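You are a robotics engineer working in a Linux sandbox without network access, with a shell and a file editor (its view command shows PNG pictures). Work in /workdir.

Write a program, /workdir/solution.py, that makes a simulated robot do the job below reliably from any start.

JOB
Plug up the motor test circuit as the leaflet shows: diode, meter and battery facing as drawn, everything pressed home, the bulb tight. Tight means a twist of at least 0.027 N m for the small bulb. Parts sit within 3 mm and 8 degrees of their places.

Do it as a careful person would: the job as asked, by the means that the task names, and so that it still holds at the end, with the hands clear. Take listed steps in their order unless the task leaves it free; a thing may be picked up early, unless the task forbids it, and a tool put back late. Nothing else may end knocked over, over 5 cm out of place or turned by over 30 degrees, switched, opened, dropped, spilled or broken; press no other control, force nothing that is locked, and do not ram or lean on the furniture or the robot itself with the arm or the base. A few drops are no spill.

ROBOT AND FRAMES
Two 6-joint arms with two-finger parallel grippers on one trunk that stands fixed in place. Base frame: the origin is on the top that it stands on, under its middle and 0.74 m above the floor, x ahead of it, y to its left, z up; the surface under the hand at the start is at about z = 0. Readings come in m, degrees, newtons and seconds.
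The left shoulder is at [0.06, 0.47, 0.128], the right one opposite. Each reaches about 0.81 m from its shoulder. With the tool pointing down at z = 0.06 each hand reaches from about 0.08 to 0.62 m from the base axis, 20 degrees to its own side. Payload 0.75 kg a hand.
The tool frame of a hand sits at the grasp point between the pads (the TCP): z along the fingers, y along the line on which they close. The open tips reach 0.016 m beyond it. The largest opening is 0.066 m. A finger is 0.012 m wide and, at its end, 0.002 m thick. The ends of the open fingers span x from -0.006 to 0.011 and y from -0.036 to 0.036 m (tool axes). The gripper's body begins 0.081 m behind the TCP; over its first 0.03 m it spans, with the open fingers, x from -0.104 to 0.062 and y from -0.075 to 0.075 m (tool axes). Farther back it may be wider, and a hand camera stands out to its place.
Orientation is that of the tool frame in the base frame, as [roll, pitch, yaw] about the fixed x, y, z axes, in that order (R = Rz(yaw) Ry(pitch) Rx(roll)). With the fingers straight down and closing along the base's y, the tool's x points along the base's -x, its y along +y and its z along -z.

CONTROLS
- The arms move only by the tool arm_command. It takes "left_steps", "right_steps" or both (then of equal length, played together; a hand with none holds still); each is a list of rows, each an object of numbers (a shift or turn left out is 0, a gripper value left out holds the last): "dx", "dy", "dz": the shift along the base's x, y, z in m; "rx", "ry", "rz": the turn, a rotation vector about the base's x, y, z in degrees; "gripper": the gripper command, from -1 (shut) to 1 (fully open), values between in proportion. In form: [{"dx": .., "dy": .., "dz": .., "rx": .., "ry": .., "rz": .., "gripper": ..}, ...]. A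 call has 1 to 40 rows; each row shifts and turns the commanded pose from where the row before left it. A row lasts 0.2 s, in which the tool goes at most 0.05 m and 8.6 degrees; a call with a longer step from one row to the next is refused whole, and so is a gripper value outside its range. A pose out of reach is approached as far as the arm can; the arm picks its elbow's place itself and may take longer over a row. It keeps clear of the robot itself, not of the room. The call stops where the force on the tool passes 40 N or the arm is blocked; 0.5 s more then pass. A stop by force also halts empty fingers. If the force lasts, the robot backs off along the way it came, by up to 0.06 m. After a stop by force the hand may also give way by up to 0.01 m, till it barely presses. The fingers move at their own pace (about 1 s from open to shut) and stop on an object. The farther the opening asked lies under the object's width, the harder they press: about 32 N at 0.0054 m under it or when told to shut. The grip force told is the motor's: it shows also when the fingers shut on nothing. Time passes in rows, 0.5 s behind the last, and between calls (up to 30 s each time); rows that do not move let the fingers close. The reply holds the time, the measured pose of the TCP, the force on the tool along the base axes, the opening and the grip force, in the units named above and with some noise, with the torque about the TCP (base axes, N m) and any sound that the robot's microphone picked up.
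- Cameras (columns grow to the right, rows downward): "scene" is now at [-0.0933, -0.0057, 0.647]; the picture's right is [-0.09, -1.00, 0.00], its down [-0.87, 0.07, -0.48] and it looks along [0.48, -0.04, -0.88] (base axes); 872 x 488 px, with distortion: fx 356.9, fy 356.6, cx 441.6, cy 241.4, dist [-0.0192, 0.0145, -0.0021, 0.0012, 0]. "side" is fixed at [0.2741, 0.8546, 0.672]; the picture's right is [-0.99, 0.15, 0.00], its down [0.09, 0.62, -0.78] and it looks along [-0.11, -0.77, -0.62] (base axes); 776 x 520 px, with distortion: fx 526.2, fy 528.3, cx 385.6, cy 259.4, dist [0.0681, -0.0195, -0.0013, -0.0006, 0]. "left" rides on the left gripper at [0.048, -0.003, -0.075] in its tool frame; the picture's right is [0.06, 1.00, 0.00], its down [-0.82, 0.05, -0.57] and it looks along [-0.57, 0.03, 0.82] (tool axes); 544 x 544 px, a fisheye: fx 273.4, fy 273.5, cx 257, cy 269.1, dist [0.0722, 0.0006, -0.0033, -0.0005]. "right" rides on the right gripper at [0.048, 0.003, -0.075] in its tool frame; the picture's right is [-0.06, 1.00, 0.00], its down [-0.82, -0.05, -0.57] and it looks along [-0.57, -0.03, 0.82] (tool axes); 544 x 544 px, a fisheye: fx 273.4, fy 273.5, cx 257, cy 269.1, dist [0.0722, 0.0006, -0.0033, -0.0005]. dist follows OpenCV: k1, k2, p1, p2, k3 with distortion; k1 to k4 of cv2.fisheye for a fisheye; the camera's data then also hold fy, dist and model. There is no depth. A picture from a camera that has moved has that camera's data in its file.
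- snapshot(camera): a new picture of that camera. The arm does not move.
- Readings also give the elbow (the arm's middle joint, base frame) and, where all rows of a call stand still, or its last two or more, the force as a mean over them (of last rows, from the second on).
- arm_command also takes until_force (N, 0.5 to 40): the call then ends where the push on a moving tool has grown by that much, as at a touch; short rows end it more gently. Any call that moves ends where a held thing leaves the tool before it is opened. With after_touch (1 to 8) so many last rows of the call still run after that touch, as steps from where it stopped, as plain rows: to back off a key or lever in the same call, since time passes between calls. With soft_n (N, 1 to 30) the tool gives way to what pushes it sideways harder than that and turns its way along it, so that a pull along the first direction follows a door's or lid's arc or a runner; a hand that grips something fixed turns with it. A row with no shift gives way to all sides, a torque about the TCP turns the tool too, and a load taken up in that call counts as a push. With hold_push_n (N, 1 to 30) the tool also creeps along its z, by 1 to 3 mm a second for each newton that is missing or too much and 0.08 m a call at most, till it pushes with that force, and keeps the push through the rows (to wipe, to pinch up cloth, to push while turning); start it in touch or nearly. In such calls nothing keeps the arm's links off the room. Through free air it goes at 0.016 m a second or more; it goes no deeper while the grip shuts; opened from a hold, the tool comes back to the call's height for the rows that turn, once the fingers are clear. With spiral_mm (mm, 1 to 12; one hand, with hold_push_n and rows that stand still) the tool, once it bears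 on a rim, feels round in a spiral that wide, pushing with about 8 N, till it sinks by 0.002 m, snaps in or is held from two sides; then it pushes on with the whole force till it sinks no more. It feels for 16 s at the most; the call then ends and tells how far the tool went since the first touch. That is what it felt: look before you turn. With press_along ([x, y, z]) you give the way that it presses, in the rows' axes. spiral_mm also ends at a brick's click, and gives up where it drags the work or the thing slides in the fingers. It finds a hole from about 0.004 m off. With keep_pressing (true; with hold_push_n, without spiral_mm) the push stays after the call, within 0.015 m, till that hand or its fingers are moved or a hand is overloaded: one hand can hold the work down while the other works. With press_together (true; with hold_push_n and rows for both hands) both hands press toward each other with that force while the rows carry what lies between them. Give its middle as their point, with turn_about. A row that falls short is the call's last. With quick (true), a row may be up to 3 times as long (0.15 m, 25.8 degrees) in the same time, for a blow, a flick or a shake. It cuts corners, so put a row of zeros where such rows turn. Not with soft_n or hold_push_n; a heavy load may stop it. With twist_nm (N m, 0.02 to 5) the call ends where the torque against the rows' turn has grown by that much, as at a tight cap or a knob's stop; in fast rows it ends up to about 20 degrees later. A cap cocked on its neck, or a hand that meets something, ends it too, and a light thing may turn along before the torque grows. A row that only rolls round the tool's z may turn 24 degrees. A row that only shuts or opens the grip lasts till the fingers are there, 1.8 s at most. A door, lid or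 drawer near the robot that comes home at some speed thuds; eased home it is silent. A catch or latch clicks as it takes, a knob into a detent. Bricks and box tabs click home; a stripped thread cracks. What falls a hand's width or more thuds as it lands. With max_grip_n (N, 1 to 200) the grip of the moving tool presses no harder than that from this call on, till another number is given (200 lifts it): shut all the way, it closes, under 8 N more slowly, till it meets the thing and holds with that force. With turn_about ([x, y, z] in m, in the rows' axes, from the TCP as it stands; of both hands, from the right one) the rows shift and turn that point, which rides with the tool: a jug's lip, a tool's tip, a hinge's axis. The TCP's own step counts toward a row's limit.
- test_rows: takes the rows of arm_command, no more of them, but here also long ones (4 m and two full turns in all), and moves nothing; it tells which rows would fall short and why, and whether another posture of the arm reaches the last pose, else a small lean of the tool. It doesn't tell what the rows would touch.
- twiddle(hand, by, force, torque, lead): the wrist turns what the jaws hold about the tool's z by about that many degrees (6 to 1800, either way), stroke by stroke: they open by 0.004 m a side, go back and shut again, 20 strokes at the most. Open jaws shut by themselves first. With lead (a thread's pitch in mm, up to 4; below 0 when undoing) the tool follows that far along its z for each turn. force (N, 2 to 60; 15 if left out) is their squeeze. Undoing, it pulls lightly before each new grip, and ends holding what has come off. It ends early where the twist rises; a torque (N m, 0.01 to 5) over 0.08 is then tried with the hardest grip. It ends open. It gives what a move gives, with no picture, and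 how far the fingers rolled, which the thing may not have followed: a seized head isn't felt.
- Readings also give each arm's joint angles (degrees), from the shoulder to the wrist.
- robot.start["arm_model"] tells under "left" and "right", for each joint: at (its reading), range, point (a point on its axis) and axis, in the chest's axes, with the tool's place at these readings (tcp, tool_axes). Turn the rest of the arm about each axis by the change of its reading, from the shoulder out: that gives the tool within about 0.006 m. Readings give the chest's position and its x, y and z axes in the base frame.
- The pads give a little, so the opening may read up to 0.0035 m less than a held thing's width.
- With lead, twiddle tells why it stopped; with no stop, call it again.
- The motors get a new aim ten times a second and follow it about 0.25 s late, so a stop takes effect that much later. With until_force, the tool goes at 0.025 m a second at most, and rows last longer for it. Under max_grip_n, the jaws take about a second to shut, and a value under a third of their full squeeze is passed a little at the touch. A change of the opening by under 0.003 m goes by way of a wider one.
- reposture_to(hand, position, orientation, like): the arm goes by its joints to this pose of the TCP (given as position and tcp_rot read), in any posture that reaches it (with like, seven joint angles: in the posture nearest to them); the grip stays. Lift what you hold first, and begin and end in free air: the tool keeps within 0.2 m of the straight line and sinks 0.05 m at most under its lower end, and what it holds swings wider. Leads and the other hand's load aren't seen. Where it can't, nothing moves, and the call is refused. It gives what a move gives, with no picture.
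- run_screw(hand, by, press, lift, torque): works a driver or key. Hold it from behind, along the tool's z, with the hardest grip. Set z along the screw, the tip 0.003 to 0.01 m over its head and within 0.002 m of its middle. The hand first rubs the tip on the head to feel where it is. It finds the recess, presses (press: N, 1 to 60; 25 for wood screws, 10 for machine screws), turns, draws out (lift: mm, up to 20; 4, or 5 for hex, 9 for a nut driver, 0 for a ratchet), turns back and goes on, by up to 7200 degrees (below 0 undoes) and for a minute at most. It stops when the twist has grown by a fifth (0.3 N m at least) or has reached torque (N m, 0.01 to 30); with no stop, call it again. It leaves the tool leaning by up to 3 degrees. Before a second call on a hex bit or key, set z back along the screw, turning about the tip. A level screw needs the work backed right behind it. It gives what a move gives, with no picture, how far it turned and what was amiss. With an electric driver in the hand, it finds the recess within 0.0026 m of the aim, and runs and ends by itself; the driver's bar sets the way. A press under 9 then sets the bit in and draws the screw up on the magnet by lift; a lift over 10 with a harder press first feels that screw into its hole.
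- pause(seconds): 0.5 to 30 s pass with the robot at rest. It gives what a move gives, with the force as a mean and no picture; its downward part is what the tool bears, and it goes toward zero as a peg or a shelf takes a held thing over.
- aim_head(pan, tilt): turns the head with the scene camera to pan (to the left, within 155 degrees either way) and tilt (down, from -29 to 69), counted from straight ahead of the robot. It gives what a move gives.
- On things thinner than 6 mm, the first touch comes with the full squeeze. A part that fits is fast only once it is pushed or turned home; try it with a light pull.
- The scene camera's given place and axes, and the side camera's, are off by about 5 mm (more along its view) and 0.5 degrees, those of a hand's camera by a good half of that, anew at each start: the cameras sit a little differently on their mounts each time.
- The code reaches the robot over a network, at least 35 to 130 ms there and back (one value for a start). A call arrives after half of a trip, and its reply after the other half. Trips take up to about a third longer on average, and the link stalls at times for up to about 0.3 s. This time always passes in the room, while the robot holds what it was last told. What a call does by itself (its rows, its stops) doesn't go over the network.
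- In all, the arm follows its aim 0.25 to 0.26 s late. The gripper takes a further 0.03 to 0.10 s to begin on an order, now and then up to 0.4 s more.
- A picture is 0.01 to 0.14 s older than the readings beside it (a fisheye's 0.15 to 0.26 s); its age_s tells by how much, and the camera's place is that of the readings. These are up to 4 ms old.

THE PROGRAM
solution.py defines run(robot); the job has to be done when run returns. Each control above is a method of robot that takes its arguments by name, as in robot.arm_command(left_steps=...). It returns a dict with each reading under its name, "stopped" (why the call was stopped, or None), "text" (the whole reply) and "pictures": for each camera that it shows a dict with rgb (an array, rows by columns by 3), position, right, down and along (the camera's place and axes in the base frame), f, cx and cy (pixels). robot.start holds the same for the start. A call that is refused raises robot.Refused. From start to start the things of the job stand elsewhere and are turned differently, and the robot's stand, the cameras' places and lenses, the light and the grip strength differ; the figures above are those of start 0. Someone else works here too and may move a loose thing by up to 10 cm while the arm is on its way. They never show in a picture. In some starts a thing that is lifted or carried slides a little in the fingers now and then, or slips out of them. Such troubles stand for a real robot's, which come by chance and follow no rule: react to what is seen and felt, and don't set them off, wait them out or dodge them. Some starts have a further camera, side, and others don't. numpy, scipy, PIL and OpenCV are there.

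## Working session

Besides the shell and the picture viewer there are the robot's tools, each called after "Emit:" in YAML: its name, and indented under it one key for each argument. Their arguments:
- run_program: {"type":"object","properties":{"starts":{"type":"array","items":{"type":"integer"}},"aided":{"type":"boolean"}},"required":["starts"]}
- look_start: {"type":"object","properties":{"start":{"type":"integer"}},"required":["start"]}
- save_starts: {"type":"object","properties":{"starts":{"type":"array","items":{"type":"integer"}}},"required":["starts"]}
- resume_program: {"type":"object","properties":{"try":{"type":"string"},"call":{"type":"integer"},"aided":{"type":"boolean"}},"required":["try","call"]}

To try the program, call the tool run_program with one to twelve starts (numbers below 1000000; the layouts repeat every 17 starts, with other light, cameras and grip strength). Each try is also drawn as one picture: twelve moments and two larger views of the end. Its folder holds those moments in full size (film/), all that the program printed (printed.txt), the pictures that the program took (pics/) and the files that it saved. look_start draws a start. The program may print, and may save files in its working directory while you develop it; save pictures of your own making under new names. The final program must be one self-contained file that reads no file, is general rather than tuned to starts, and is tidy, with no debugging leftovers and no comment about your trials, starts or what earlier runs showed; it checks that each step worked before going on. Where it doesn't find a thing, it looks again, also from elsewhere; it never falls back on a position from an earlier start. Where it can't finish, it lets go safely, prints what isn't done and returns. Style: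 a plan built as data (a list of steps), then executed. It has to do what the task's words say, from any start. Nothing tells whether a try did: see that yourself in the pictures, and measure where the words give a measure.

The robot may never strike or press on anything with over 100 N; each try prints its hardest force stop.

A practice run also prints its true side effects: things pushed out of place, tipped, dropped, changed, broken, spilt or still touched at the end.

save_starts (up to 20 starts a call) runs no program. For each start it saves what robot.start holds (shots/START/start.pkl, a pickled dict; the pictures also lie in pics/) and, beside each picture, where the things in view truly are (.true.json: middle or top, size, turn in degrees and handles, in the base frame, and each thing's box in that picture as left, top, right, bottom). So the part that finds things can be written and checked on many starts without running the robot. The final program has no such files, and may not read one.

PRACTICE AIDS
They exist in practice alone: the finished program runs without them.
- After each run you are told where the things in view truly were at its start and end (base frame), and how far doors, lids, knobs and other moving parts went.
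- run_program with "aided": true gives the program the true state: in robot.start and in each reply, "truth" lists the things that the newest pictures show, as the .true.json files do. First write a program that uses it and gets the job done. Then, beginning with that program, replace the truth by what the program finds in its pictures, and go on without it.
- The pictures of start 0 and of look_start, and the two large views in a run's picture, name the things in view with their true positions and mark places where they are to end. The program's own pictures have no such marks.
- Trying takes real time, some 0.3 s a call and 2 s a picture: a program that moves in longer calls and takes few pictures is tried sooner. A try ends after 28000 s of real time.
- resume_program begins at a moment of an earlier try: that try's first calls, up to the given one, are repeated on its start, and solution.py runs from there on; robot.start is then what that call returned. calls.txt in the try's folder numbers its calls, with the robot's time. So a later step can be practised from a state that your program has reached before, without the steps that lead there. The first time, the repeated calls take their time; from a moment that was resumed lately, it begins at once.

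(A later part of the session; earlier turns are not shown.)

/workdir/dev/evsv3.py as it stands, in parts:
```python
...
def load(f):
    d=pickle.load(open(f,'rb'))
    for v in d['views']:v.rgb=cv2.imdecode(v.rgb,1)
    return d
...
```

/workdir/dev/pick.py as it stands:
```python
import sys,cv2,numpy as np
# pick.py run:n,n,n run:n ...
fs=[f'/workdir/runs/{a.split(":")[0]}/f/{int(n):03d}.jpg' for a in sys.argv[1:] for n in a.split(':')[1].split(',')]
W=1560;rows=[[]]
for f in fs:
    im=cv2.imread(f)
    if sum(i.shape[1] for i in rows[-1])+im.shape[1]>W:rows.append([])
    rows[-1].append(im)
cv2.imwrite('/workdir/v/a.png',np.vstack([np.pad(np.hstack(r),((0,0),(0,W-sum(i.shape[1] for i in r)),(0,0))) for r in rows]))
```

```bash
cd /workdir; grep -n "" runs/028_start56/trace.txt | sed -n '/===== set_in propeller/,$p' | grep -v "follow\|registered\|glide" | cut -c1-230 | head -90
```

```text
793:642 1104.9 ===== set_in propeller 0 1 cpu 132 wall 2187
794:642 1104.9  route propeller 54 510 cost 1.6 r/w49/l15/c0.5+0.1/g6.5 r/w49/l15/c0.5+1.0/g6.5
795:643 1106.6   spread right 62.4 -> 62.2 moved [ 0.3 -0.4  3.7] [0. 0. 0.]
797:645 1109.4  refit #159 propeller moved [ 0.5 -1.6 -0.2] [ 0.  -0.5  0.1] score 606 share 0.98
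798:645 1109.4  refit #160 propeller moved [ 0.4 -1.3 -0.2] [-0.4 -0.2  0. ] score 549 share 0.95
802:649 1119.2   shut right 200.0 -> 45.8 moved [ 0.3 -0.4  2. ] [-0.1  1.2  0.7]
805:651 1121.1  inhand #161 propeller True  moved(tool) [-0.  -1.  -1.8] [-1.7 -1.5 -1. ] score 439 share 0.94 alt [-0.1 -1.1 -1.7] [-1.7 -2.1 -1. ] -1 sure 0
806:651 1121.1  route propeller 1 510 cost inf 
810:655 1132.8   bear right 2 {} - went [ 0.2 -0.2 -8. ] [-0.2  0.   0. ] open 45.6 part z 13.6
811:656 1134.2   spread right 57.6 -> 57.6 moved [-0.2  0.  -0. ] [-0.1  0.1  0.1]
813:657 1135.9 SETBACK no way to its place from this grasp
814:658 1137.7   spread right 66.0 -> 65.6 moved [-0.3 -0.1 -0.1] [-0.2  0.6  1.1]
817:662 1143.5  search #162 propeller at [-195.2 -226.7   30.9] tilt 66 score -202 share 0.17 cpu 1.1
818:662 1143.5  leads propeller 5 (-154,-246):110 (-100,-382):109 (-116,-350):81 (-226,-266):62 (-320,-220):0 cpu 1.2
819:663 1147.2   spread right 66.0 -> 65.6 moved [-0.3 -0.1  0.2] [-0.3 -0.7 -1.2]
822:667 1152.2  search #163 propeller at [-145.9 -266.2   41.7] tilt 64 score -139 share 0.23 cpu 1.4
823:668 1154.9   spread left 66.0 -> 66.0 moved [-0.1  0.   0.1] [-0.1 -0.5 -0.7]
831:682 1173.1   spread right 66.0 -> 65.6 moved [-0.4  0.2  0.1] [0. 0. 0.]
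839:697 1190.4  leads propeller 1 (-142,-230):481 cpu 0.4
840:698 1192.5   spread right 66.0 -> 65.6 moved [-0.1  0.  -0. ] [-0.6 -0.1 -0.4]
843:702 1198.3  search #164 propeller at [-138.8 -231.9   17.4] tilt 0 score 535 share 0.92 cpu 1.2
844:702 1198.3  route propeller 6 510 cost inf 
845:703 1201.0   spread right 62.4 -> 62.6 moved [-0.1  0.   0.1] [-0.1 -0.7 -1. ]
847:705 1204.8  refit #165 propeller moved [ 0.   0.  -0.4] [ 0.5  0.2 -0.2] score 539 share 0.95
848:705 1204.8  refit #166 propeller moved [ 0.   0.  -0.4] [ 0.1 -0.1 -0. ] score 516 share 0.93
852:709 1214.6   shut right 200.0 -> 46.2 moved [-0.2  0.   0.2] [0.4 0.4 0.1]
854:711 1216.5  inhand #167 propeller True  moved(tool) [ 1.  -0.9 -1.3] [-0.2 -1.   0.9] score 349 share 0.90 alt [ 1.  -1.  -1.2] [-0.3 -1.4  0.9] +19 sure 0
857:714 1224.8   bear right 2 {} - went [ 0.2  0.2 -7.3] [0. 0. 0.] open 46.0 part z 8.5
858:715 1226.1   spread right 58.0 -> 58.0 moved [-0.1  0.  -0. ] [-0.2  0.2  0.1]
860:716 1227.9 SETBACK there was no good way to its place from where it lay
861:717 1229.6   spread right 66.0 -> 66.0 moved [0. 0. 0.] [0.4 0.1 1.3]
864:721 1234.6  search #168 propeller at [-225.3 -215.2    5.7] tilt 0 score 392 share 0.90 cpu 1.2
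865:721 1234.6  route propeller 5 510 cost inf 
866:722 1236.9   spread right 62.4 -> 62.0 moved [ 0.  -0.   0.1] [-0.1 -0.8 -2. ]
868:724 1241.7  refit #169 propeller moved [-0.1  0.3  0.3] [-0.9 -0.5 -0.3] score 509 share 0.94
869:724 1241.7  refit #170 propeller moved [-0.1  0.3 -0. ] [ 0.  -0.1 -0.1] score 442 share 0.91
873:728 1251.5   shut right 200.0 -> 45.6 moved [ 0.  -0.   0.1] [-0.5  0.5  0.2]
875:730 1253.5  inhand #171 propeller True  moved(tool) [ 0.1 -1.1 -0.7] [-1.   0.2  0.8] score 415 share 0.94 alt [ 0.1 -1.2 -0.6] [-1.   0.2  0.8] -17 sure 0
878:733 1261.3   bear right 2 {} - went [-0.1 -0.  -7. ] [-0.1  0.1  0.1] open 0.0 part z 9.6
879:734 1263.1   spread right 12.0 -> 12.0 moved [0. 0. 0.] [-0.1  0.4 -0. ]
881:735 1264.8 SETBACK there was no good way to its place from where it lay
882:736 1267.3   spread right 66.0 -> 66.0 moved [0. 0. 0.] [-0.9  0.8  1.4]
885:740 1274.3  search #172 propeller at [-202.7 -224.    31.2] tilt 90 score -270 share 0.02 cpu 1.3
886:740 1274.3  leads propeller 1 (-188,-336):405 cpu 0.2
887:741 1277.3   spread right 66.0 -> 66.0 moved [0. 0. 0.] [-0.2 -0.4 -1.6]
890:745 1284.3  search #173 propeller at [-183.  -340.     8.2] tilt 18 score 411 share 0.91 cpu 1.3
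891:745 1284.3  route propeller 0 510 cost inf 
893:747 1289.7   spread right 0.0 -> 0.0 moved [0. 0. 0.] [-0.2 -0.1 -1.3]
897:751 1297.5   bear right 2 {} - went [-26.4  18.9  -5.5] [-0.5  0.5  0.1] open 0.0 tool [-203.8 -311.9   25.4]
899:752 1299.2 SETBACK there was no good way to its place from where it lay
900:753 1301.8   spread right 66.0 -> 66.0 moved [0. 0. 0.] [0.7 0.9 1.8]
903:757 1308.4  search #174 propeller at [-195.9 -326.1   31.2] tilt 90 score -56 share 0.24 cpu 1.4
904:757 1308.4  leads propeller 1 (-184,-340):378 cpu 0.4
905:758 1311.7   spread right 66.0 -> 66.0 moved [0. 0. 0.] [-0.2 -0.4 -0.6]
908:762 1317.1  search #175 propeller at [-182.1 -340.8    5.5] tilt 162 score 431 share 0.92 cpu 1.3
909:762 1317.1  route propeller 0 510 cost inf 
911:764 1322.6   spread right 0.0 -> 0.0 moved [ 0.  -0.   0.1] [-0.1 -0.8 -1.1]
915:768 1330.4   bear right 2 {} - went [-26.6  19.4  -6.4] [-0.7  0.6  0.4] open 0.0 tool [-203.4 -315.6   25.7]
917:769 1332.2 SETBACK there was no good way to its place from where it lay
918:770 1334.9   spread right 66.0 -> 66.0 moved [0. 0. 0.] [0.5 0.6 0.6]
921:774 1340.9  search #176 propeller at [-187.6 -332.9    2.3] tilt 77 score -106 share 0.30 cpu 1.2
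922:774 1340.9  leads propeller 1 (-168,-340):292 cpu 0.5
923:775 1344.1   spread right 66.0 -> 66.0 moved [0. 0. 0.] [-0.4 -0.3 -0.3]
926:779 1350.0  search #177 propeller at [-184.1 -339.6    8.7] tilt 17 score 412 share 0.92 cpu 1.5
927:779 1350.0  route propeller 0 510 cost inf 
929:781 1359.2   spread right 0.0 -> 0.0 moved [0. 0. 0.] [-0.1 -0.5 -1. ]
933:785 1366.6   bear right 2 {} - went [-26.6  18.9  -8.2] [-0.8  0.1  0.2] open 0.0 tool [-209.3 -313.1   25.6]
935:786 1368.3 SETBACK there was no good way to its place from where it lay
936:787 1370.8   spread right 66.0 -> 66.0 moved [0. 0. 0.] [0.2 1.2 1.2]
939:791 1377.6  search #178 propeller at [-198.9 -321.8   22.6] tilt 90 score -110 share 0.19 cpu 1.3
940:791 1377.6  leads propeller 1 (-168,-340):301 cpu 0.5
941:792 1380.9   spread right 66.0 -> 66.0 moved [0. 0. 0.] [0.3 1.  0.6]
944:796 1386.7  search #179 propeller at [-183.4 -339.5    6.3] tilt 163 score 415 share 0.92 cpu 1.5
945:796 1386.7  route propeller 0 510 cost inf 
947:798 1393.1   spread right 0.0 -> 0.0 moved [0. 0. 0.] [-0.3 -0.2 -0.8]
951:802 1400.5   bear right 2 {} - went [-24.6  20.3  -7.7] [-0.4  0.1 -0. ] open 0.0 tool [-208.7 -309.3   24.5]
953:803 1402.2 SETBACK there was no good way to its place from where it lay
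954:804 1404.8   spread right 66.0 -> 66.0 moved [0. 0. 0.] [-0.2  0.3  0.9]
957:808 1410.8  search #180 propeller at [-200.  -321.6   22.6] tilt 90 score -101 share 0.19 cpu 1.2
958:808 1410.8  leads propeller 1 (-170,-338):367 cpu 0.5
959:809 1414.1   spread right 66.0 -> 66.0 moved [0. 0. 0.] [0.1 0.8 0.5]
962:813 1419.9  search #181 propeller at [-183.9 -339.4    6.2] tilt 163 score 420 share 0.92 cpu 1.5
963:813 1419.9  route propeller 0 510 cost inf 
965:815 1429.1   spread right 0.0 -> 0.0 moved [0. 0. 0.] [-0.7 -0.4 -1.3]
969:819 1436.8   bear right 2 {} - went [-26.3  24.4  -7.7] [0.3 0.1 0.1] open 0.0 tool [-201.9 -313.    25.6]
971:820 1438.6 SETBACK there was no good way to its place from where it lay
972:821 1441.2   spread right 66.0 -> 65.6 moved [0. 0. 0.] [0.6 0.4 1.5]
975:825 1447.7  search #182 propeller at [-200.3 -321.5   22.5] tilt 90 score -93 share 0.20 cpu 1.2
976:825 1447.7  leads propeller 1 (-170,-340):358 cpu 0.5
977:826 1451.0   spread right 66.0 -> 65.6 moved [0. 0. 0.] [-0.3 -0.5 -0.4]
```

```bash
cd /workdir/dev; cat > y3b.py <<'E'
import pickle,numpy as np
R=pickle.load(open('y3.pkl','rb'))
import collections
D=collections.defaultdict(list)
for c,F,up in R:
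    F=np.array(F);d=F[1:,0].max()-F[0,0];k=F[1:,0].argmax()+1;D[c[2]].append(d)
    if d>-12:print(c,'own %.0f %.2f'%tuple(F[0]),'best flip',k,'%.0f %.2f'%tuple(F[k]),'d %.0f'%d,up.round(1))
for k,v in D.items():print(k,len(v),np.percentile(v,[0,25,50,75,90,100]).round())
E
python3 y3b.py
```

```text
('028_start56', 34, 'link') own 199 0.58 best flip 1 304 0.96 d 105 [ 1. -0. -0.]
('028_start56', 35, 'link') own 219 0.85 best flip 2 227 0.84 d 8 [ 0.9 -0.  -0.3]
('028_start56', 36, 'link') own 224 0.85 best flip 2 230 0.81 d 6 [ 0.9 -0.  -0.3]
('028_start56', 41, 'link') own 169 0.77 best flip 1 202 0.81 d 33 [ 0.9 -0.  -0.3]
('028_start56', 42, 'link') own 186 0.80 best flip 2 210 0.83 d 25 [ 0.9 -0.  -0.3]
('028_start56', 47, 'link') own 12 0.51 best flip 2 72 0.82 d 60 [ 0.3  0.  -1. ]
('028_start59', 48, 'link') own 116 0.63 best flip 2 248 0.99 d 131 [-1. -0. -0.]
('028_start59', 49, 'link') own 197 0.70 best flip 2 308 0.98 d 111 [-1.  0. -0.]
('028_start59', 54, 'link') own 27 0.53 best flip 1 95 0.89 d 69 [ 0.3  0.  -1. ]
('028_start60', 24, 'link') own 68 0.92 best flip 2 62 0.70 d -6 [ 0. -1. -0.]
('028_start60', 127, 'speed control') own 177 0.83 best flip 1 167 0.68 d -10 [ 0.7 -0.  -0.7]
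('028_start62', 35, 'link') own 205 0.86 best flip 1 212 0.83 d 7 [0. 1. 0.]
('028_start64', 52, 'link') own 68 0.97 best flip 2 82 0.99 d 14 [-0.  1. -0.]
('028_start64', 53, 'link') own 101 0.89 best flip 1 104 0.90 d 3 [-0.  1. -0.]
('028_start64', 58, 'link') own 73 0.49 best flip 2 181 0.90 d 108 [-0.3  0.  -1. ]
('028_start64', 59, 'link') own 154 0.49 best flip 2 259 0.88 d 105 [-0.3  0.  -1. ]
('028_start64', 60, 'link') own 125 0.47 best flip 1 228 0.86 d 103 [-0.3 -0.  -1. ]
('028_start66', 167, 'speed control') own 261 0.68 best flip 1 314 0.95 d 53 [0. 0. 1.]
('028_start66', 168, 'speed control') own 282 0.69 best flip 1 336 0.91 d 54 [ 0. -0.  1.]
('028_start66', 173, 'speed control') own 265 0.77 best flip 1 317 0.88 d 51 [-0.3 -0.  -1. ]
('028_start66', 174, 'speed control') own 278 0.77 best flip 1 335 0.88 d 57 [-0.3  0.  -1. ]
('028_start66', 175, 'speed control') own 272 0.80 best flip 1 325 0.87 d 53 [-0.3  0.  -1. ]
('028_start66', 176, 'speed control') own 272 0.78 best flip 1 327 0.88 d 55 [-0.3  0.  -1. ]
('028_start66', 177, 'speed control') own 263 0.80 best flip 1 321 0.90 d 58 [-0.3  0.  -1. ]
('028_start66', 178, 'speed control') own 259 0.77 best flip 1 317 0.87 d 57 [-0.3  0.  -1. ]
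('028_start66', 179, 'speed control') own 281 0.78 best flip 1 332 0.88 d 52 [-0.3  0.  -1. ]
('028_start66', 180, 'speed control') own 265 0.79 best flip 1 322 0.90 d 57 [-0.3  0.  -1. ]
('028_start66', 181, 'speed control') own 272 0.79 best flip 1 329 0.88 d 57 [-0.3  0.  -1. ]
('028_start66', 182, 'speed control') own 280 0.80 best flip 1 330 0.88 d 51 [-0.3  0.  -1. ]
('028_start67', 24, 'link') own 104 0.69 best flip 1 111 0.79 d 7 [0.5 0.  0.9]
('028_start67', 67, 'diode') own 173 0.99 best flip 2 169 0.87 d -5 [-0. -1. -0.]
link 202 [-152.  -98.  -70.  -51.  -23.  131.]
diode 39 [-166. -141. -126.  -96.  -57.   -5.]
resistor 25 [-174. -112. -102.  -86.  -74.  -53.]
meter 16 [-400. -335. -305. -259. -231. -167.]
speed control 30 [-114.  -40.  -31.   53.   57.   58.]
fuse 22 [-192. -149. -121.  -85.  -33.  -16.]
knob 13 [-128.  -92.  -82.  -61.  -54.  -41.]
```

```bash
cd /workdir; grep -H "SLID" runs/02[5-8]_start*/trace.txt | sed 's/runs.//; s/.trace.txt//' | cut -c1-200; grep -l "not heard" runs/*/printed.txt; cat dev/y2.log; ls dev/y2.pkl
```

```text
025_start34:294 499.7  inhand #63 diode True SLID moved(tool) [-0.6 -0.   0.5] [  -4.4    0.6 -179.9] score 222 share 0.84 alt [-0.6 -0.   0.6] [0.3 2.7 0.1] +29 sure 4
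025_start34:296 506.0  inhand #64 diode True SLID moved(tool) [ 0.7  0.1 -0.9] [  4.6  -0.1 179.6] score 261 share 0.87 alt [ 0.8 -0.  -1. ] [-1.4 -3.3 -0.8] -8 sure 19
025_start34:310 530.0  inhand #68 diode True SLID moved(tool) [0.9 0.1 0.4] [-47.4   0.5 173.2] score 243 share 0.96 alt [-2.   0.5  0.2] [ -1.8 -25.4  -0.3] -166 sure 107
025_start34:400 680.7  inhand #92 meter True SLID moved(tool) [ 0.2  0.1 -0.7] [-178.8   -0.8   -2.8] score 405 share 0.93 alt [ 0.2  0.1 -0.7] [ 1.1 -2.1  0.4] -15 sure 14
025_start34:415 699.4  inhand #96 meter True SLID moved(tool) [-0.7  0.   1.6] [  90.9   -2.3 -155.1] score 479 share 0.98 alt [-0.6 -0.1  1.4] [-0.8  0.  -0.2] -514 sure 385
025_start34:886 1482.6  inhand #179 knob False SLID moved(tool) [ 0.1 -0.1 -0.2] [ 0.2  0.5 -0.1] score -58 share 0.30 alt [1.7 0.1 7.4] [ -0.4 -10.2  -0.1] +156 sure 0
025_start34:916 1543.9  inhand #187 knob True SLID moved(tool) [-6.2  0.1  4.4] [-1.  33.3 -0.5] score 95 share 0.73 alt [-6.2  0.1  4.4] [-1.  33.3 -0.5] -3 sure 0
025_start34:986 1660.2  inhand #205 motor True SLID moved(tool) [ 5.5 -0.2 -0.8] [ -1.  -48.    0.2] score 329 share 0.85 alt [ 5.5 -0.2 -0.8] [ -1.  -48.    0.2] -18 sure 0
025_start36:615 1135.7  inhand #134 propeller True SLID moved(tool) [-0.4  0.6 -0.5] [-0.4  6.2 -0.2] score 406 share 0.90 alt [-0.4  0.6 -0.5] [-0.4  6.2 -0.2] +9 sure 0
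025_start37:235 413.4  inhand #49 link True SLID moved(tool) [-14.2  -0.2  15.1] [ -0.4 -22.7   0.7] score 124 share 0.90 alt [-14.2  -0.2  15.1] [ -0.4 -22.7   0.7] +14 sure 0
025_start37:246 439.4  inhand #51 link True SLID moved(tool) [ 0.2  0.  -1.9] [ 0.6 58.  -0.8] score 102 share 0.42 alt [ 0.2  0.  -1.9] [ 0.6 58.  -0.8] +16 sure 0
025_start37:248 441.6  inhand #52 link True SLID moved(tool) [ 4.3 -0.6 -7. ] [2.3 7.8 0.2] score 89 share 0.59 alt [ 4.3 -0.6 -7. ] [2.3 7.8 0.2] -6 sure 0
025_start37:252 448.9  inhand #54 link True SLID moved(tool) [ 7.8  1.3 -9.5] [-0.6 -5.1 -0.3] score 163 share 0.82 alt [ 7.8  1.3 -9.5] [-0.6 -5.1 -0.3] -10 sure 0
025_start37:380 665.9  inhand #78 diode True SLID moved(tool) [ 0.3  0.1 -0.9] [-178.4   -0.9   -0.1] score 385 share 0.98 alt [-0.1  0.1 -0.3] [1.5 2.6 0.7] -6 sure 10
025_start37:396 694.9  inhand #82 diode True SLID moved(tool) [ 1.8 -0.1 -1.3] [-48.8  -0.6 172.8] score 256 share 0.98 alt [-0.8 -0.2 -2.4] [  0.7 -26.6  -0. ] -201 sure 134
025_start38:278 509.6  inhand #57 diode True SLID moved(tool) [ 0.9 -0.2 -1.4] [-171.9   -1.   -46. ] score 173 share 0.94 alt [ 1.  -0.1 -1.5] [ 1.3 -0.1  0.8] +10 sure 6
025_start38:292 534.7  inhand #61 diode True SLID moved(tool) [ 0.3  0.3 -1.3] [  90.1   -0.9 -155.7] score 223 share 0.97 alt [-0.4  0.4 -2.5] [ -1.  -16.2  -0.4] -161 sure 138
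025_start38:599 1101.2  inhand #130 propeller True SLID moved(tool) [-0.5  1.6  2.5] [0.8 5.4 7.7] score 249 share 0.70 alt [-0.5  1.6  2.5] [0.8 5.4 7.7] +8 sure 0
025_start38:601 1103.8  inhand #131 propeller False SLID moved(tool) [0. 0. 0.] [ 0.  0. -0.] score 235 share 0.68 alt [ 0.8 -0.1  0. ] [ 0.   8.9 -1.9] +191 sure 0
025_start38:620 1139.3  inhand #135 propeller True SLID moved(tool) [-1.8  3.8  0.8] [ 6.2 -1.7  8.9] score 286 share 0.89 alt [-1.8  3.8  0.8] [ 6.2 -1.7  8.9] +11 sure 0
025_start43:155 300.9  inhand #29 link True SLID moved(tool) [-5.7 -0.6 -8. ] [  0.2 -56.6   2.9] score 209 share 0.95 alt [-5.7 -0.6 -8. ] [  0.2 -56.6   2.9] +2 sure 0
025_start43:298 541.9  inhand #63 diode True SLID moved(tool) [ 0.6  0.2 -1.7] [-129.5   -2.6 -125. ] score 340 share 0.96 alt [ 0.8  0.2 -2.1] [-1.4  2.7  1.2] +12 sure 0
025_start43:417 741.9  inhand #94 bulb holder True SLID moved(tool) [-1.6 -0.5 -0. ] [  1.9 -11.    1.2] score 72 share 0.86 alt [-1.6 -0.5 -0. ] [  1.9 -11.    1.2] +11 sure 0
025_start44:485 837.5  inhand #95 meter True SLID moved(tool) [-0.5  0.   0.1] [179.3  -1.5  -0.1] score 482 share 0.99 alt [-0.6 -0.   0.2] [-0.7  0.2 -1. ] -12 sure 10
025_start44:503 863.1  inhand #99 meter False SLID moved(tool) [0. 0. 0.] [-0.  0.  0.] score -258 share 0.13 alt [-11.6   0.5   3.9] [ 1.  40.9  0.4] +463 sure 41
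025_start44:523 902.7  inhand #103 meter True SLID moved(tool) [-0.1  0.1 -0. ] [-178.9   -0.9   -1.7] score 465 share 0.97 alt [-0.5  0.1  0.6] [1.  1.5 0.7] -30 sure 21
025_start44:553 947.1  inhand #111 meter False SLID moved(tool) [0. 0. 0.] [ 0. -0. -0.] score -249 share 0.15 alt [-8.2  0.7  0.5] [-0.2 52.4  2. ] +344 sure 100
025_start44:628 1069.2  inhand #126 meter False SLID moved(tool) [0. 0. 0.] [ 0.  0. -0.] score -106 share 0.13 alt [-9.   0.2 -3.9] [-0.5 -0.6  1.5] +167 sure 15
025_start49:209 367.4  inhand #42 link True SLID moved(tool) [-4.1 -0.5  5.2] [-0.1 -5.8 -0.1] score 189 share 0.99 alt [-4.1 -0.5  5.2] [-0.1 -5.8 -0.1] +25 sure 0
025_start49:239 419.9  inhand #50 link True SLID moved(tool) [ 0.9 -0.2  3.9] [  0.5 -26.5  -0.6] score 203 share 0.78 alt [ 0.9 -0.2  3.9] [  0.5 -26.5  -0.6] +3 sure 0
025_start49:241 426.9  inhand #51 link True SLID moved(tool) [ 0.   0.3 -2.7] [-0.1 67.1  0.1] score 189 share 0.88 alt [ 0.   0.3 -2.7] [-0.1 67.1  0.1] -6 sure 0
025_start49:356 615.5  inhand #81 diode True SLID moved(tool) [ 0.3 -0.1 -1. ] [179.2   0.6  -0. ] score 336 share 0.94 alt [ 0.3 -0.1 -1. ] [-0.9 -0.4  0.4] -3 sure 6
025_start49:689 1194.4  inhand #154 propeller True SLID moved(tool) [ 0.4 -1.6  1.3] [ -3.8 -18.    2.3] score 406 share 0.92 alt [ 0.4 -1.6  1.3] [ -3.8 -18.    2.3] +7 sure 0
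025_start50:345 632.0  inhand #71 diode True SLID moved(tool) [ 0.2  0.1 -0.5] [  -0.7 -179.6    0.5] score 176 share 1.00 alt [ 0.3  0.  -0.4] [-0.3  2.1 -0. ] -1 sure 1
025_start50:361 656.4  inhand #75 diode True SLID moved(tool) [ 0.  -0.1 -1.2] [ 91.6   1.2 154.9] score 407 share 0.99 alt [ 0.   0.1 -1.2] [0.2 1.5 0.3] -153 sure 102
025_start50:746 1352.2  inhand #152 motor True SLID moved(tool) [-3.6  0.8 -1. ] [-1.8 -7.9 -0.9] score 222 share 0.92 alt [-3.6  0.8 -1. ] [-1.8 -7.9 -0.9] -9 sure 0
026_start34:149 255.0  inhand #26 meter True SLID moved(tool) [ 0.   0.1 -0.9] [-178.5   -0.8   -3.2] score 405 share 0.92 alt [-0.   0.1 -0.8] [ 1.2 -2.1  0.4] -19 sure 17
026_start34:166 274.7  inhand #34 meter True SLID moved(tool) [-2.1 -0.   1.4] [-90.1   0.8 155.7] score 478 share 0.96 alt [-2.1 -0.1  1.2] [ 0.6 -0.9  0.3] -491 sure 736
026_start44:137 241.3  inhand #23 meter True SLID moved(tool) [-0.1 -0.  -0.3] [179.5  -0.6   1.1] score 485 share 0.97 alt [-0.1 -0.  -0.3] [-0.4 -1.  -0.4] -28 sure 30
026_start44:152 265.9  inhand #31 meter True SLID moved(tool) [-0.1 -0.1 -1.6] [ -47.     1.  -173.6] score 468 share 0.98 alt [ 0.  -0.  -1.8] [ 0.5  0.2 -0.1] -332 sure 499
028_start55:280 507.0  inhand #62 diode True SLID moved(tool) [ 0.5  0.1 -1.3] [173.5  -0.6  46.8] score 178 share 0.94 alt [ 0.4 -0.1 -1.2] [ 0.8 -0.5  0.1] -22 sure 12
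028_start56:179 326.5  inhand #35 link True SLID moved(tool) [-0.1 -0.1 -0.2] [-0.  18.9 -0.4] score 220 share 0.85 alt [-0.1 -0.1 -0.2] [-0.  18.9 -0.4] +1 sure 0
028_start57:336 580.8  inhand #80 meter True SLID moved(tool) [-6.2  0.  10.5] [  0.9 -13.1   0.4] score 528 share 0.99 alt [-6.2  0.  10.5] [  0.9 -13.1   0.4] -5 sure 825
028_start58:766 1339.0  inhand #165 propeller True SLID moved(tool) [ 0.7 -0.8 -3. ] [ 2.4 -7.8  0.6] score 413 share 0.93 alt [ 0.7 -0.8 -3. ] [ 2.4 -7.8  0.6] -12 sure 0
028_start58:785 1381.7  inhand #169 propeller False SLID moved(tool) [0. 0. 0.] [-0. -0. -0.] score -141 share 0.12 alt [ 4.6 -3.9  1.9] [-4.   2.9  9.9] +655 sure 0
028_start58:825 1455.0  inhand #177 propeller False SLID moved(tool) [0. 0. 0.] [-0.  0.  0.] score 32 share 0.29 alt [-3.4  3.8  3.1] [7.2 0.2 5.7] +456 sure 0
028_start58:863 1530.2  inhand #185 propeller True SLID moved(tool) [ 4.4 -3.9  2.4] [-5.   6.1  9.1] score 297 share 0.88 alt [ 4.4 -3.9  2.4] [-5.   6.1  9.1] -4 sure 0
028_start58:882 1566.7  inhand #189 propeller False SLID moved(tool) [0. 0. 0.] [ 0. -0.  0.] score -97 share 0.07 alt [-12.1   7.    0.1] [ 1.4 -0.3 -7.1] +299 sure 0
028_start58:896 1591.0  inhand #193 propeller True SLID moved(tool) [ 5.7 -4.1 -0.2] [-4.   0.3 -0.8] score 330 share 0.91 alt [ 5.7 -4.1 -0.2] [-4.   0.3 -0.8] -6 sure 0
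028_start59:371 666.7  inhand #93 diode True SLID moved(tool) [-0.3  0.1 -0.3] [-178.6   -1.    -0.1] score 378 share 0.99 alt [-0.7  0.   0.3] [1.2 2.9 0.6] -12 sure 12
028_start59:387 691.6  inhand #101 diode True SLID moved(tool) [-1.2  0.5 -3.6] [ 105.2   -3.3 -145.8] score 234 share 0.99 alt [-1.3  0.4 -2. ] [ -1.7 -15.9  -0.3] -147 sure 202
028_start59:438 791.8  inhand #124 diode True SLID moved(tool) [ 0.3  0.1 -0.6] [ 2.1  9.3 -0.3] score 305 share 0.95 alt [ 0.3  0.1 -0.6] [ 2.1  9.3 -0.3] -1 sure 1183
028_start59:640 1162.4  inhand #169 speed control True SLID moved(tool) [ 1.7  0.2 -5.4] [-0.  10.6 -0.1] score 301 share 0.93 alt [ 1.7  0.2 -5.4] [-0.  10.6 -0.1] -13 sure 0
028_start59:757 1384.7  inhand #200 propeller True SLID moved(tool) [-1.3  0.8 -1.7] [-0.3 11.4 -0.5] score 341 share 0.90 alt [-1.3  0.8 -1.7] [-0.3 11.4 -0.5] -6 sure 0
028_start60:304 526.8  inhand #73 diode True SLID moved(tool) [ 0.8  0.1 -1.3] [127.2   1.4 126.7] score 351 share 0.96 alt [ 0.8  0.1 -1.3] [-0.8  0.2  0.4] -3 sure 2
028_start61:355 610.9  inhand #94 meter True SLID moved(tool) [-0.3 -0.   4.8] [179.5  -0.6   0.3] score 479 share 0.94 alt [-0.3 -0.   4.9] [-0.4  0.1 -0.3] -23 sure 26
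028_start61:369 635.4  inhand #102 meter True SLID moved(tool) [-0.1 -0.1 -1.5] [ 46.    0.5 173.8] score 453 share 0.99 alt [ 0.  -0.1 -1.8] [-0.3  0.1 -0.2] -303 sure 475
028_start61:659 1154.2  inhand #177 propeller True SLID moved(tool) [-5.2  1.6  1.3] [1.3 7.7 6.4] score 172 share 0.63 alt [-5.2  1.6  1.3] [1.3 7.7 6.4] -9 sure 0
028_start61:710 1228.5  inhand #188 propeller True SLID moved(tool) [-1.4  0.5  1.9] [1.9 7.7 1.6] score 145 share 0.62 alt [-1.4  0.5  1.9] [1.9 7.7 1.6] -5 sure 0
028_start61:730 1264.2  inhand #192 propeller True SLID moved(tool) [-1.4  3.7 -0.5] [ 8.3 -2.1  7.1] score 312 share 0.92 alt [-1.4  3.7 -0.5] [ 8.3 -2.1  7.1] +9 sure 0
028_start62:284 509.2  inhand #67 diode True SLID moved(tool) [-0.   0.1 -0.9] [-178.7   -1.3   -0. ] score 369 share 0.99 alt [-0.5  0.1 -0.2] [1.3 3.  0.7] -7 sure 10
028_start62:298 530.8  inhand #75 diode True SLID moved(tool) [ 0.9 -0.  -2. ] [  47.1   -0.4 -173.7] score 251 share 0.98 alt [-2.3  0.3 -1.9] [ -1.6 -25.6   0.5] -195 sure 258
028_start62:420 736.4  inhand #115 bulb holder True SLID moved(tool) [-1.  -0.   4.3] [-1.8  9.   2.3] score 87 share 0.94 alt [-1.  -0.   4.3] [-1.8  9.   2.3] +2 sure 0
028_start63:276 500.4  inhand #62 diode True SLID moved(tool) [ 0.1 -0.1 -0.3] [179.2  -0.2  -3.5] score 263 share 0.89 alt [-0.2 -0.1  0.2] [-0.7  2.9 -0.2] +0 sure 23
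028_start63:293 528.6  inhand #70 diode True SLID moved(tool) [ 1.1 -0.1 -2.4] [  48.8   -0.4 -173. ] score 226 share 0.95 alt [-1.4 -0.5 -3.5] [  0.4 -25.2   1. ] -176 sure 250
028_start66:212 379.3  inhand #46 link True SLID moved(tool) [-6.2  0.5  6.9] [ 0.4 -8.3  0. ] score 188 share 0.99 alt [-6.2  0.5  6.9] [ 0.4 -8.3  0. ] +49 sure 0
028_start66:377 655.2  inhand #99 diode True SLID moved(tool) [ 0.  -0.1 -1.2] [179.    0.4   0.9] score 335 share 0.96 alt [ 0.1 -0.1 -1.3] [-1.  -1.1  0.3] -15 sure 16
028_start66:863 1549.9  inhand #236 battery True SLID moved(tool) [ 0.3  0.1 -1.2] [ -90.1    0.1 -155.1] score 485 share 0.91 alt [ 0.3  0.1 -1.3] [0.1 0.6 0.4] -64 sure 48
028_start67:310 581.0  inhand #66 diode True SLID moved(tool) [ 0.6 -0.4 -1.1] [ -1.2 179.5   0.5] score 163 share 1.00 alt [ 0.5 -0.2 -1.7] [ 0.1 -4.7  0. ] -5 sure 3
028_start67:325 610.4  inhand #74 diode True SLID moved(tool) [ 0.1 -0.1 -1.5] [ -91.1   -1.  -155.2] score 399 share 0.97 alt [ 0.1  0.2 -1.5] [0.8 0.8 0.7] -119 sure 117
runs/025_start50/printed.txt
runs/028_start64/printed.txt
301ls: cannot access 'dev/y2.pkl': No such file or directory
```

```bash
cd /workdir; grep -n "" runs/028_start58/trace.txt | sed -n '/===== set_in propeller/,/===== set_in battery/p' | grep -v "follow\|registered\|glide\|spread" | cut -c1-210 | head -90;  grep -n "" runs/028_start61/trace.txt | sed -n '/===== set_in propeller/,/===== set_in battery/p' | grep -v "follow\|registered\|glide\|spread" | cut -c1-210 | head -60
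```

```text
807:695 1221.8 ===== set_in propeller 0 1 cpu 166 wall 2340
808:695 1221.8  route propeller 56 510 cost 1.8 r/w49/l15/c0.5+0.1/g6.5 r/w49/l15/c0.5+1.2/g6.5
811:698 1228.1  refit #157 propeller moved [ 1.1 -0.2  0.3] [-0.  -0.6  0. ] score 606 share 0.97
812:698 1228.1  refit #158 propeller moved [ 1.  -0.1  0.2] [-0.1 -0.2 -0. ] score 552 share 0.95
817:703 1234.9   shut right 200.0 -> 45.2 moved [ 0.2 -0.4  0.5] [-0.9  0.5 -0.4]
820:705 1236.9  inhand #159 propeller True  moved(tool) [ 0.6 -1.  -0.6] [ 2.  -0.9 -7.4] score 449 share 0.95 alt [ 0.6 -1.1 -0.6] [ 1.9 -1.3 -7.5] +1 sure 0
821:705 1236.9  route propeller 1 510 cost inf 
825:709 1251.2   bear right 2 {} - went [ 0.   0.2 -7.9] [0.1 0.  0. ] open 45.0 part z 13.9
828:711 1253.9 SETBACK no way to its place from this grasp
832:716 1261.4  search #160 propeller at [-200.1 -153.9   26.2] tilt 77 score -154 share 0.21 cpu 1.2
833:716 1261.4  leads propeller 4 (-166,-192):117 (-84,-182):23 (-40,-174):19 (-190,-154):-31 cpu 0.7
837:721 1269.2  search #161 propeller at [-158.  -180.2   36.1] tilt 89 score -141 share 0.22 cpu 1.6
855:752 1311.7  leads propeller 1 (-74,-508):260 cpu 0.4
859:757 1318.9  search #162 propeller at [ -62.8 -503.     3.1] tilt 180 score 446 share 0.92 cpu 1.3
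860:757 1318.9  route propeller 5 510 cost inf 
863:760 1327.1  refit #163 propeller moved [-0.2  0.5  0.4] [ 0.2  0.3 -0. ] score 501 share 0.94
864:760 1327.1  refit #164 propeller moved [-0.2  0.4  0.2] [0.  0.1 0. ] score 463 share 0.93
868:764 1337.0   shut right 200.0 -> 46.0 moved [-0.2  0.   0.2] [0.4 0.1 0.2]
870:766 1339.0  inhand #165 propeller True SLID moved(tool) [ 0.7 -0.8 -3. ] [ 2.4 -7.8  0.6] score 413 share 0.93 alt [ 0.7 -0.8 -3. ] [ 2.4 -7.8  0.6] -12 sure 0
873:769 1348.4   bear right 2 {} - went [ 0.   0.6 -7.4] [0.  0.  0.1] open 46.0 part z 11.4
876:771 1351.4 SETBACK there was no good way to its place from where it lay
880:776 1358.5  search #166 propeller at [-226.7 -174.4    5.8] tilt 0 score 399 share 0.90 cpu 1.3
881:776 1358.5  route propeller 6 510 cost inf 
884:779 1369.7  refit #167 propeller moved [0.6 0.1 0.2] [ 0.4 -0.8 -0.1] score 436 share 0.89
885:779 1369.7  refit #168 propeller moved [0.6 0.1 0.2] [ 0.1 -0.8  0. ] score 429 share 0.90
889:783 1379.7   shut right 200.0 -> 43.7 moved [-0.1  0.   0. ] [-0.7  0.6  0.3]
891:785 1381.7  inhand #169 propeller False SLID moved(tool) [0. 0. 0.] [-0. -0. -0.] score -141 share 0.12 alt [ 4.6 -3.9  1.9] [-4.   2.9  9.9] +655 sure 0
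894:788 1389.3   bear right 2 {} - went [-0.2 -0.3 -8.4] [0. 0. 0.] open 39.0 part z 7.3
897:790 1392.1 SETBACK there was no good way to its place from where it lay
901:795 1399.1  search #170 propeller at [-206.1 -152.5    5.9] tilt 0 score 381 share 0.89 cpu 1.2
902:795 1399.1  route propeller 6 510 cost inf 
905:798 1404.1  refit #171 propeller moved [ 0.2 -0.1  0.4] [ 0.1 -1.   0.2] score 439 share 0.95
906:798 1404.1  refit #172 propeller moved [ 0.1 -0.1  0.3] [ 0.1 -0.4  0. ] score 438 share 0.92
911:803 1414.4   shut right 200.0 -> 41.9 moved [0. 0. 0.] [0.5 1.9 1.1]
913:805 1416.3  inhand #173 propeller True  moved(tool) [-2.1  3.4  0.6] [ 3.8 -2.5  4.1] score 259 share 0.86 alt [-2.2  3.8  0.8] [ 4.8 -4.7  4.4] +28 sure 0
916:808 1424.1   bear right 2 {} - went [-0.1  0.  -8.3] [ 0.1 -0.   0. ] open 39.3 part z 7.2
919:810 1426.8 SETBACK there was no good way to its place from where it lay
923:815 1433.6  search #174 propeller at [-206.5 -173.4    6. ] tilt 0 score 357 share 0.86 cpu 1.3
924:815 1433.6  route propeller 6 510 cost inf 
927:818 1442.3  refit #175 propeller moved [ 0.1 -0.2  0.1] [-0.1  0.1  0.2] score 509 share 0.93
928:818 1442.3  refit #176 propeller moved [ 0.  -0.3  0.2] [-0.2 -0.2  0.1] score 430 share 0.89
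933:823 1453.0   shut right 200.0 -> 45.0 moved [0. 0. 0.] [-0.2  0.4  0.9]
935:825 1455.0  inhand #177 propeller False SLID moved(tool) [0. 0. 0.] [-0.  0.  0.] score 32 share 0.29 alt [-3.4  3.8  3.1] [7.2 0.2 5.7] +456 sure 0
938:828 1463.8   bear right 2 {} - went [-0.1 -1.  -9. ] [ 0.   0.  -0.4] open 39.0 part z 7.3
941:830 1466.5 SETBACK there was no good way to its place from where it lay
945:835 1474.5  search #178 propeller at [-220.6 -153.7    5.8] tilt 0 score 415 share 0.88 cpu 1.3
946:835 1474.5  route propeller 5 510 cost inf 
949:838 1482.9  refit #179 propeller moved [0.4 0.  0.3] [ 0.8 -0.1  0. ] score 466 share 0.91
950:838 1482.9  refit #180 propeller moved [0.4 0.1 0.3] [ 0.2 -0.3 -0. ] score 425 share 0.89
954:842 1492.8   shut right 200.0 -> 46.8 moved [-0.1  0.   0. ] [-0.3  1.5  0.2]
956:844 1494.8  inhand #181 propeller True  moved(tool) [-0.8  0.4 -0.4] [-2.7  2.2  0.6] score 388 share 0.93 alt [-0.7  0.3 -0.7] [-3.1  3.   0.5] +2 sure 0
959:847 1502.6   bear right 2 {} - went [-0.  -0.6 -9.5] [ 0.  -0.1 -0.1] open 46.8 part z 8.2
962:849 1505.3 SETBACK there was no good way to its place from where it lay
966:854 1512.4  search #182 propeller at [-218.9 -174.9    6. ] tilt 0 score 412 share 0.86 cpu 1.2
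967:854 1512.4  route propeller 5 510 cost inf 
970:857 1519.3  refit #183 propeller moved [ 0.4 -0.   0. ] [-0.6 -0.6 -0.1] score 503 share 0.96
971:857 1519.3  refit #184 propeller moved [ 0.4 -0.   0.2] [-0.2 -0.2 -0. ] score 440 share 0.89
975:861 1527.7   shut right 200.0 -> 41.3 moved [0. 0. 0.] [-0.7  1.1  0.6]
977:863 1530.2  inhand #185 propeller True SLID moved(tool) [ 4.4 -3.9  2.4] [-5.   6.1  9.1] score 297 share 0.88 alt [ 4.4 -3.9  2.4] [-5.   6.1  9.1] -4 sure 0
980:866 1538.3   bear right 2 {} - went [-0.3 -0.5 -8.2] [0.1 0.1 0.1] open 39.0 part z 5.1
983:868 1541.0 SETBACK there was no good way to its place from where it lay
987:873 1549.2  search #186 propeller at [-200.6 -172.8    5.9] tilt 0 score 328 share 0.89 cpu 1.4
988:873 1549.2  route propeller 6 510 cost inf 
991:876 1554.8  refit #187 propeller moved [ 0.3 -0.1 -0.2] [ 0.2 -0.1  0.1] score 508 share 0.94
992:876 1554.8  refit #188 propeller moved [ 0.2 -0.  -0. ] [ 0.  -0.4 -0. ] score 446 share 0.91
996:880 1564.7   shut right 200.0 -> 46.0 moved [0. 0. 0.] [-0.2 -0.1 -0. ]
998:882 1566.7  inhand #189 propeller False SLID moved(tool) [0. 0. 0.] [ 0. -0.  0.] score -97 share 0.07 alt [-12.1   7.    0.1] [ 1.4 -0.3 -7.1] +299 sure 0
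999:882 1566.7 SETBACK there was no good way to its place from where it lay
1003:887 1574.7  search #190 propeller at [-187.9 -156.8    4.8] tilt 180 score 306 share 0.82 cpu 1.3
1004:887 1574.7  route propeller 10 510 cost 3.6 r/w49/l14/c1.5+1.5/g6.5 r/w49/l15/c1.5+0.6/g6.5
1007:890 1580.7  refit #191 propeller moved [-0.6  0.  -1.5] [-0.5  0.5  0.2] score 438 share 0.92
1008:890 1580.7  refit #192 propeller moved [-0.6  0.1 -1.5] [-0.4  0.2  0.1] score 414 share 0.88
1012:894 1589.0   shut right 200.0 -> 42.1 moved [0. 0. 0.] [-0.8  2.7  0.9]
1015:896 1591.0  inhand #193 propeller True SLID moved(tool) [ 5.7 -4.1 -0.2] [-4.   0.3 -0.8] score 330 share 0.91 alt [ 5.7 -4.1 -0.2] [-4.   0.3 -0.8] -6 sure 0
1016:896 1591.0  route propeller 1 512 cost 0.7 r/w43/l14/c0.0+0.0/g5.0 r/w43/l16/c0.0+0.7/g6.5
1019:898 1594.4  inhand #194 propeller True  moved(tool) [ 0.   0.  -0.2] [-0.2  0.5 -0. ] score 347 share 0.90 alt [ 0.1  0.1 -0.2] [-0.2  0.8 -0. ] -5 sure 0
1023:902 1600.2    ! arm_command ['heard: snap']
1024:902 1600.2   bear right 2 {} snap went [ 0.9  0.3 -9.2] [0.4 0.2 0. ] open 39.3 part z 95.4
1025:903 1603.1   bear right 15 {} - went [-0.2  1.8 -0.2] [ 1.6 -0.7 -0.1] open 39.5 part z 95.2
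1029:907 1607.7  refit #195 propeller moved [-0.1 -1.4  2. ] [ 0.7 -1.  -0.3] score 465 share 0.92
1030:907 1607.7  refit #196 propeller moved [-0.1 -1.4  2. ] [  0.8  -0.7 -15.2] score 469 share 0.92
1031:907 1607.7  refit #197 propeller moved [-0.7 -0.1 -0.4] [ 4.8 -1.1  0.4] score -196 share 0.12
1032:907 1607.7  refit #198 propeller moved [-0.  -0.3 -0.9] [-0.4 -4.2  2.2] score -283 share 0.09
1033:907 1607.7  refit #199 propeller moved [ 1.2 -0.9 -0.5] [-1.   1.4  2.6] score -237 share 0.17
1034:907 1607.7  refit #200 propeller moved [0.7 0.3 0.7] [ 1.5 -0.4 -3.5] score -198 share 0.22
1035:907 1607.7  refit #201 propeller moved [ 0.  -0.   0.4] [-1.8 -1.8  2.4] score -154 share 0.12
1036:907 1607.7  refit #202 propeller moved [-0.1 -1.4  2.1] [ 0.4 -1.1 14.6] score 476 share 0.93
1037:907 1607.7  TRUTH board [0.341, 0.0, 0.024] -90.0 link(0,107 z22 t0 y-90) meter(56,108 z22 t0 y-90) holder(0,35 z22 t0 y-90) link(56,-108 z22 t0 y-90) fuse(-56,36 z22 t0 y90) diode(56,-36 z22 t0 y-90) link
1038:907 1607.7 ===== set_in battery 2 0 cpu 209 wall 2897
806:650 1137.0 ===== set_in propeller 0 1 cpu 145 wall 2299
807:650 1137.0  route propeller 22 732 cost 1.2 r/w49/l0/c0.0+1.1/g6.5 r/w49/l0/c0.0+0.0/g6.5
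810:653 1142.2  refit #175 propeller moved [ 0.1 -0.6 -1.2] [-0.4  0.1 -0.5] score 572 share 0.96
811:653 1142.2  refit #176 propeller moved [-0.1 -0.5 -0.6] [-0.4  0.3 -0.2] score 551 share 0.96
815:657 1152.2   shut right 200.0 -> 44.6 moved [ 0.2 -0.4  2.2] [0.9 0.9 0.2]
818:659 1154.2  inhand #177 propeller True SLID moved(tool) [-5.2  1.6  1.3] [1.3 7.7 6.4] score 172 share 0.63 alt [-5.2  1.6  1.3] [1.3 7.7 6.4] -9 sure 0
819:659 1154.2  route propeller 1 739 cost 0.2 r/w46/l0/c0.0+0.0/g5.0 r/w46/l8/c0.0+0.2/g6.5
823:662 1162.3  inhand #178 propeller True  moved(tool) [ 0.2 -0.2 -0.6] [0.  0.8 0.6] score 217 share 0.68 alt [ 0.8 -0.3 -0.8] [ 0.6  4.  -0.5] -4 sure 0
830:669 1170.4   bear right 2 {} - went [-0.  -0.5 -5.2] [ 0.7 -0.2  0.3] open 44.2 part z 98.4
831:670 1173.4   bear right 15 {} - went [ 0.9 -0.2 -3. ] [ 2.2 -1.4 -0.2] open 43.9 part z 95.9
832:672 1175.1  inhand #179 propeller True  moved(tool) [-0.8 -0.   0.8] [0.3 1.  1.2] score 190 share 0.61 alt [-0.3 -0.   0. ] [-0.1  2.7  0.5] -6 sure 0
833:672 1175.1 SETBACK it did not go in
836:674 1177.1  inhand #180 propeller True  moved(tool) [-0.5  0.2  0.6] [1.5 1.3 1. ] score 203 share 0.67 alt [-0.2  0.   0.4] [1.6 2.9 0.7] -24 sure 0
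837:674 1177.1  route propeller 1 739 cost 0.1 r/w46/l8/c0.0+0.0/g5.0 r/w46/l9/c0.0+0.1/g6.5
840:676 1180.3  inhand #181 propeller True  moved(tool) [-0.7  0.1  0.7] [1.  1.7 1.2] score 210 share 0.66 alt [-0.2  0.   0. ] [0.8 3.3 0.7] -20 sure 0
844:680 1186.1   bear right 2 {} - went [ 2.4 -0.5 -5.8] [ 0.8 -0.6 -0.3] open 43.9 part z 97.1
848:684 1193.0    ! arm_command ['the right went: [0.0058, -0.0027, -0.0101]', 'stopped in row 1 (right hand): sank; the commanded pose is now the measured one']
849:684 1193.0   bear right 15 {'spiral_mm': 2.3333333333333335} - went [  5.9  -2.7 -14. ] [ 0.9 -1.2 -0.5] open 43.6 part z 89.5
850:685 1193.0  inhand #182 propeller True  moved(tool) [-1.7  0.2  1.8] [0.5 1.3 1.9] score 173 share 0.59 alt [-0.1  0.2  0.6] [1.9 6.6 0.2] +49 sure 0
851:685 1193.0 SETBACK it did not go in
854:687 1194.9  inhand #183 propeller True  moved(tool) [-1.6  0.1  1.5] [-0.3  1.3  2. ] score 181 share 0.62 alt [-0.4  0.2  0.9] [1.9 6.  0.7] +32 sure 0
855:687 1194.9  route propeller 1 739 cost 0.1 r/w46/l11/c0.0+0.0/g5.0 r/w46/l9/c0.0+0.1/g6.5
858:689 1198.1  inhand #184 propeller True  moved(tool) [-1.7 -0.1  1.3] [0.7 0.4 2.9] score 116 share 0.55 alt [-1.1 -0.3  0.9] [1.1 3.9 2.1] +19 sure 0
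862:693 1203.4   bear right 2 {} - went [ 1.3 -0.1 -4.9] [ 1.1 -0.6 -0.2] open 43.6 part z 99.3
863:694 1206.3   bear right 15 {} - went [  4.3  -0.3 -10.6] [ 2.4 -1.7 -0.5] open 43.6 part z 89.1
864:696 1208.1  inhand #185 propeller True  moved(tool) [-2.   0.3  1.6] [0.1 1.  3. ] score 119 share 0.53 alt [-0.7  0.3  0.8] [1.  6.5 1.1] +59 sure 0
865:696 1208.1 SETBACK it did not go in
868:698 1210.1  inhand #186 propeller True  moved(tool) [-2.1  0.1  1.4] [0.4 0.8 3. ] score 96 share 0.52 alt [-1.6 -0.1  1.3] [1.3 3.9 2.4] +17 sure 0
869:698 1210.1  route propeller 1 739 cost 0.1 r/w46/l8/c0.0+0.0/g5.0 r/w46/l9/c0.0+0.1/g6.5
872:700 1213.3  inhand #187 propeller True  moved(tool) [-2.1  0.6  1.6] [-0.1  1.1  2.5] score 97 share 0.51 alt [-0.8  0.6  0.9] [0.7 7.  0.7] +70 sure 0
877:705 1219.9   bear right 2 {} - went [ 2.2  3.2 -3.6] [ 0.9 -0.4 -0.2] open 43.2 part z 101.1
881:709 1228.5    ! arm_command ['the right went: [0.0061, 0.0007, -0.0101]', 'stopped in row 1 (right hand): sank; the commanded pose is now the measured one']
882:709 1228.5   bear right 15 {'spiral_mm': 3.0} - went [  8.3   1.5 -16.3] [ 2.6 -0.5 -0.8] open 43.2 part z 89.0
883:710 1228.5  inhand #188 propeller True SLID moved(tool) [-1.4  0.5  1.9] [1.9 7.7 1.6] score 145 share 0.62 alt [-1.4  0.5  1.9] [1.9 7.7 1.6] -5 sure 0
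884:710 1228.5 SETBACK it did not go in
888:714 1240.0   bear right 2 {} - went [ 0.5 -0.2 -7.3] [-0.   0.   0.1] open 42.9 part z 12.2
894:721 1249.3  search #189 propeller at [  41.9 -463.4    5.5] tilt 180 score 414 share 0.92 cpu 1.3
895:721 1249.3  route propeller 28 732 cost 1.1 r/w49/l0/c1.0+0.1/g6.5 r/w49/l0/c1.0+0.0/g6.5
898:724 1256.2  refit #190 propeller moved [-0.8  0.1 -1.1] [-0.1 -0.5 -0.2] score 520 share 0.95
899:724 1256.2  refit #191 propeller moved [-0.7  0.1 -0.6] [-0.5 -0.2 -0. ] score 489 share 0.94
903:728 1262.2   shut right 200.0 -> 40.6 moved [0. 0. 0.] [ 1.6 -1.9  2.4]
906:730 1264.2  inhand #192 propeller True SLID moved(tool) [-1.4  3.7 -0.5] [ 8.3 -2.1  7.1] score 312 share 0.92 alt [-1.4  3.7 -0.5] [ 8.3 -2.1  7.1] +9 sure 0
907:730 1264.2  route propeller 1 739 cost 0.5 r/w42/l1/c0.0+0.0/g5.0 r/w42/l8/c0.0+0.5/g6.5
910:732 1270.8  inhand #193 propeller True  moved(tool) [0.  0.1 0. ] [ 0.9 -0.5  0.2] score 384 share 0.91 alt [0.  0.2 0. ] [ 1.  -0.8  0.2] -11 sure 0
915:737 1277.3   bear right 2 {} - went [ 0.9  2.3 -0.7] [ 0.6 -0.3  0.1] open 38.6 part z 102.7
921:743 1283.9    ! arm_command ['the right went: [0.0003, 0.0003, -0.0008]', 'heard: snap', 'stopped in row 1 (right hand): sank; the commanded pose is now the measured one']
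922:743 1283.9   bear right 15 {'spiral_mm': 3.0} snap went [-0.5  2.6 -7.8] [ 0.5 -0.2  0.3] open 38.6 part z 96.4
926:746 1286.6  refit #194 propeller moved [-0.1  1.8  3. ] [-1.4  0.5  0.4] score 545 share 0.95
927:746 1286.6  refit #195 propeller moved [-0.   1.8  3. ] [ -1.4   0.3 -14.5] score 545 share 0.95
928:746 1286.6  refit #196 propeller moved [-0.6  0.5  1.5] [ 0.3 -1.5  1.1] score -188 share 0.12
929:746 1286.6  refit #197 propeller moved [-0.1 -0.1 -0.4] [ 0.8  0.5 -1.7] score -244 share 0.11
930:746 1286.6  refit #198 propeller moved [-0.4  0.2 -0.1] [-3.2  2.5 -0.1] score -281 share 0.14
931:746 1286.6  refit #199 propeller moved [ 1.8 -1.  -0.8] [0.4 1.2 2.2] score -236 share 0.17
932:746 1286.6  refit #200 propeller moved [0.6 0.5 1.6] [-1.6 -1.1 -2.1] score -190 share 0.16
933:746 1286.6  refit #201 propeller moved [-0.   1.7  3.1] [-0.6  1.7 14.9] score 434 share 0.79
934:746 1286.6  TRUTH board [0.291, -0.05, 0.024] -90.0 link(-56,-36 z22 t0 y-90) meter(56,108 z22 t0 y-90) holder(0,35 z22 t0 y90) link(0,108 z22 t0 y-90) fuse(-56,35 z22 t0 y90) diode(56,-36 z22 t0 y-90) link
935:746 1286.6 ===== set_in battery 2 0 cpu 160 wall 2616
```

```bash
cd /workdir/dev; python3 pick.py 028_start58:164,165,168,169,173,177,181,185,189,193 028_start61:176,177,178,180,182,186,188,192
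```

```text
(no output)
```

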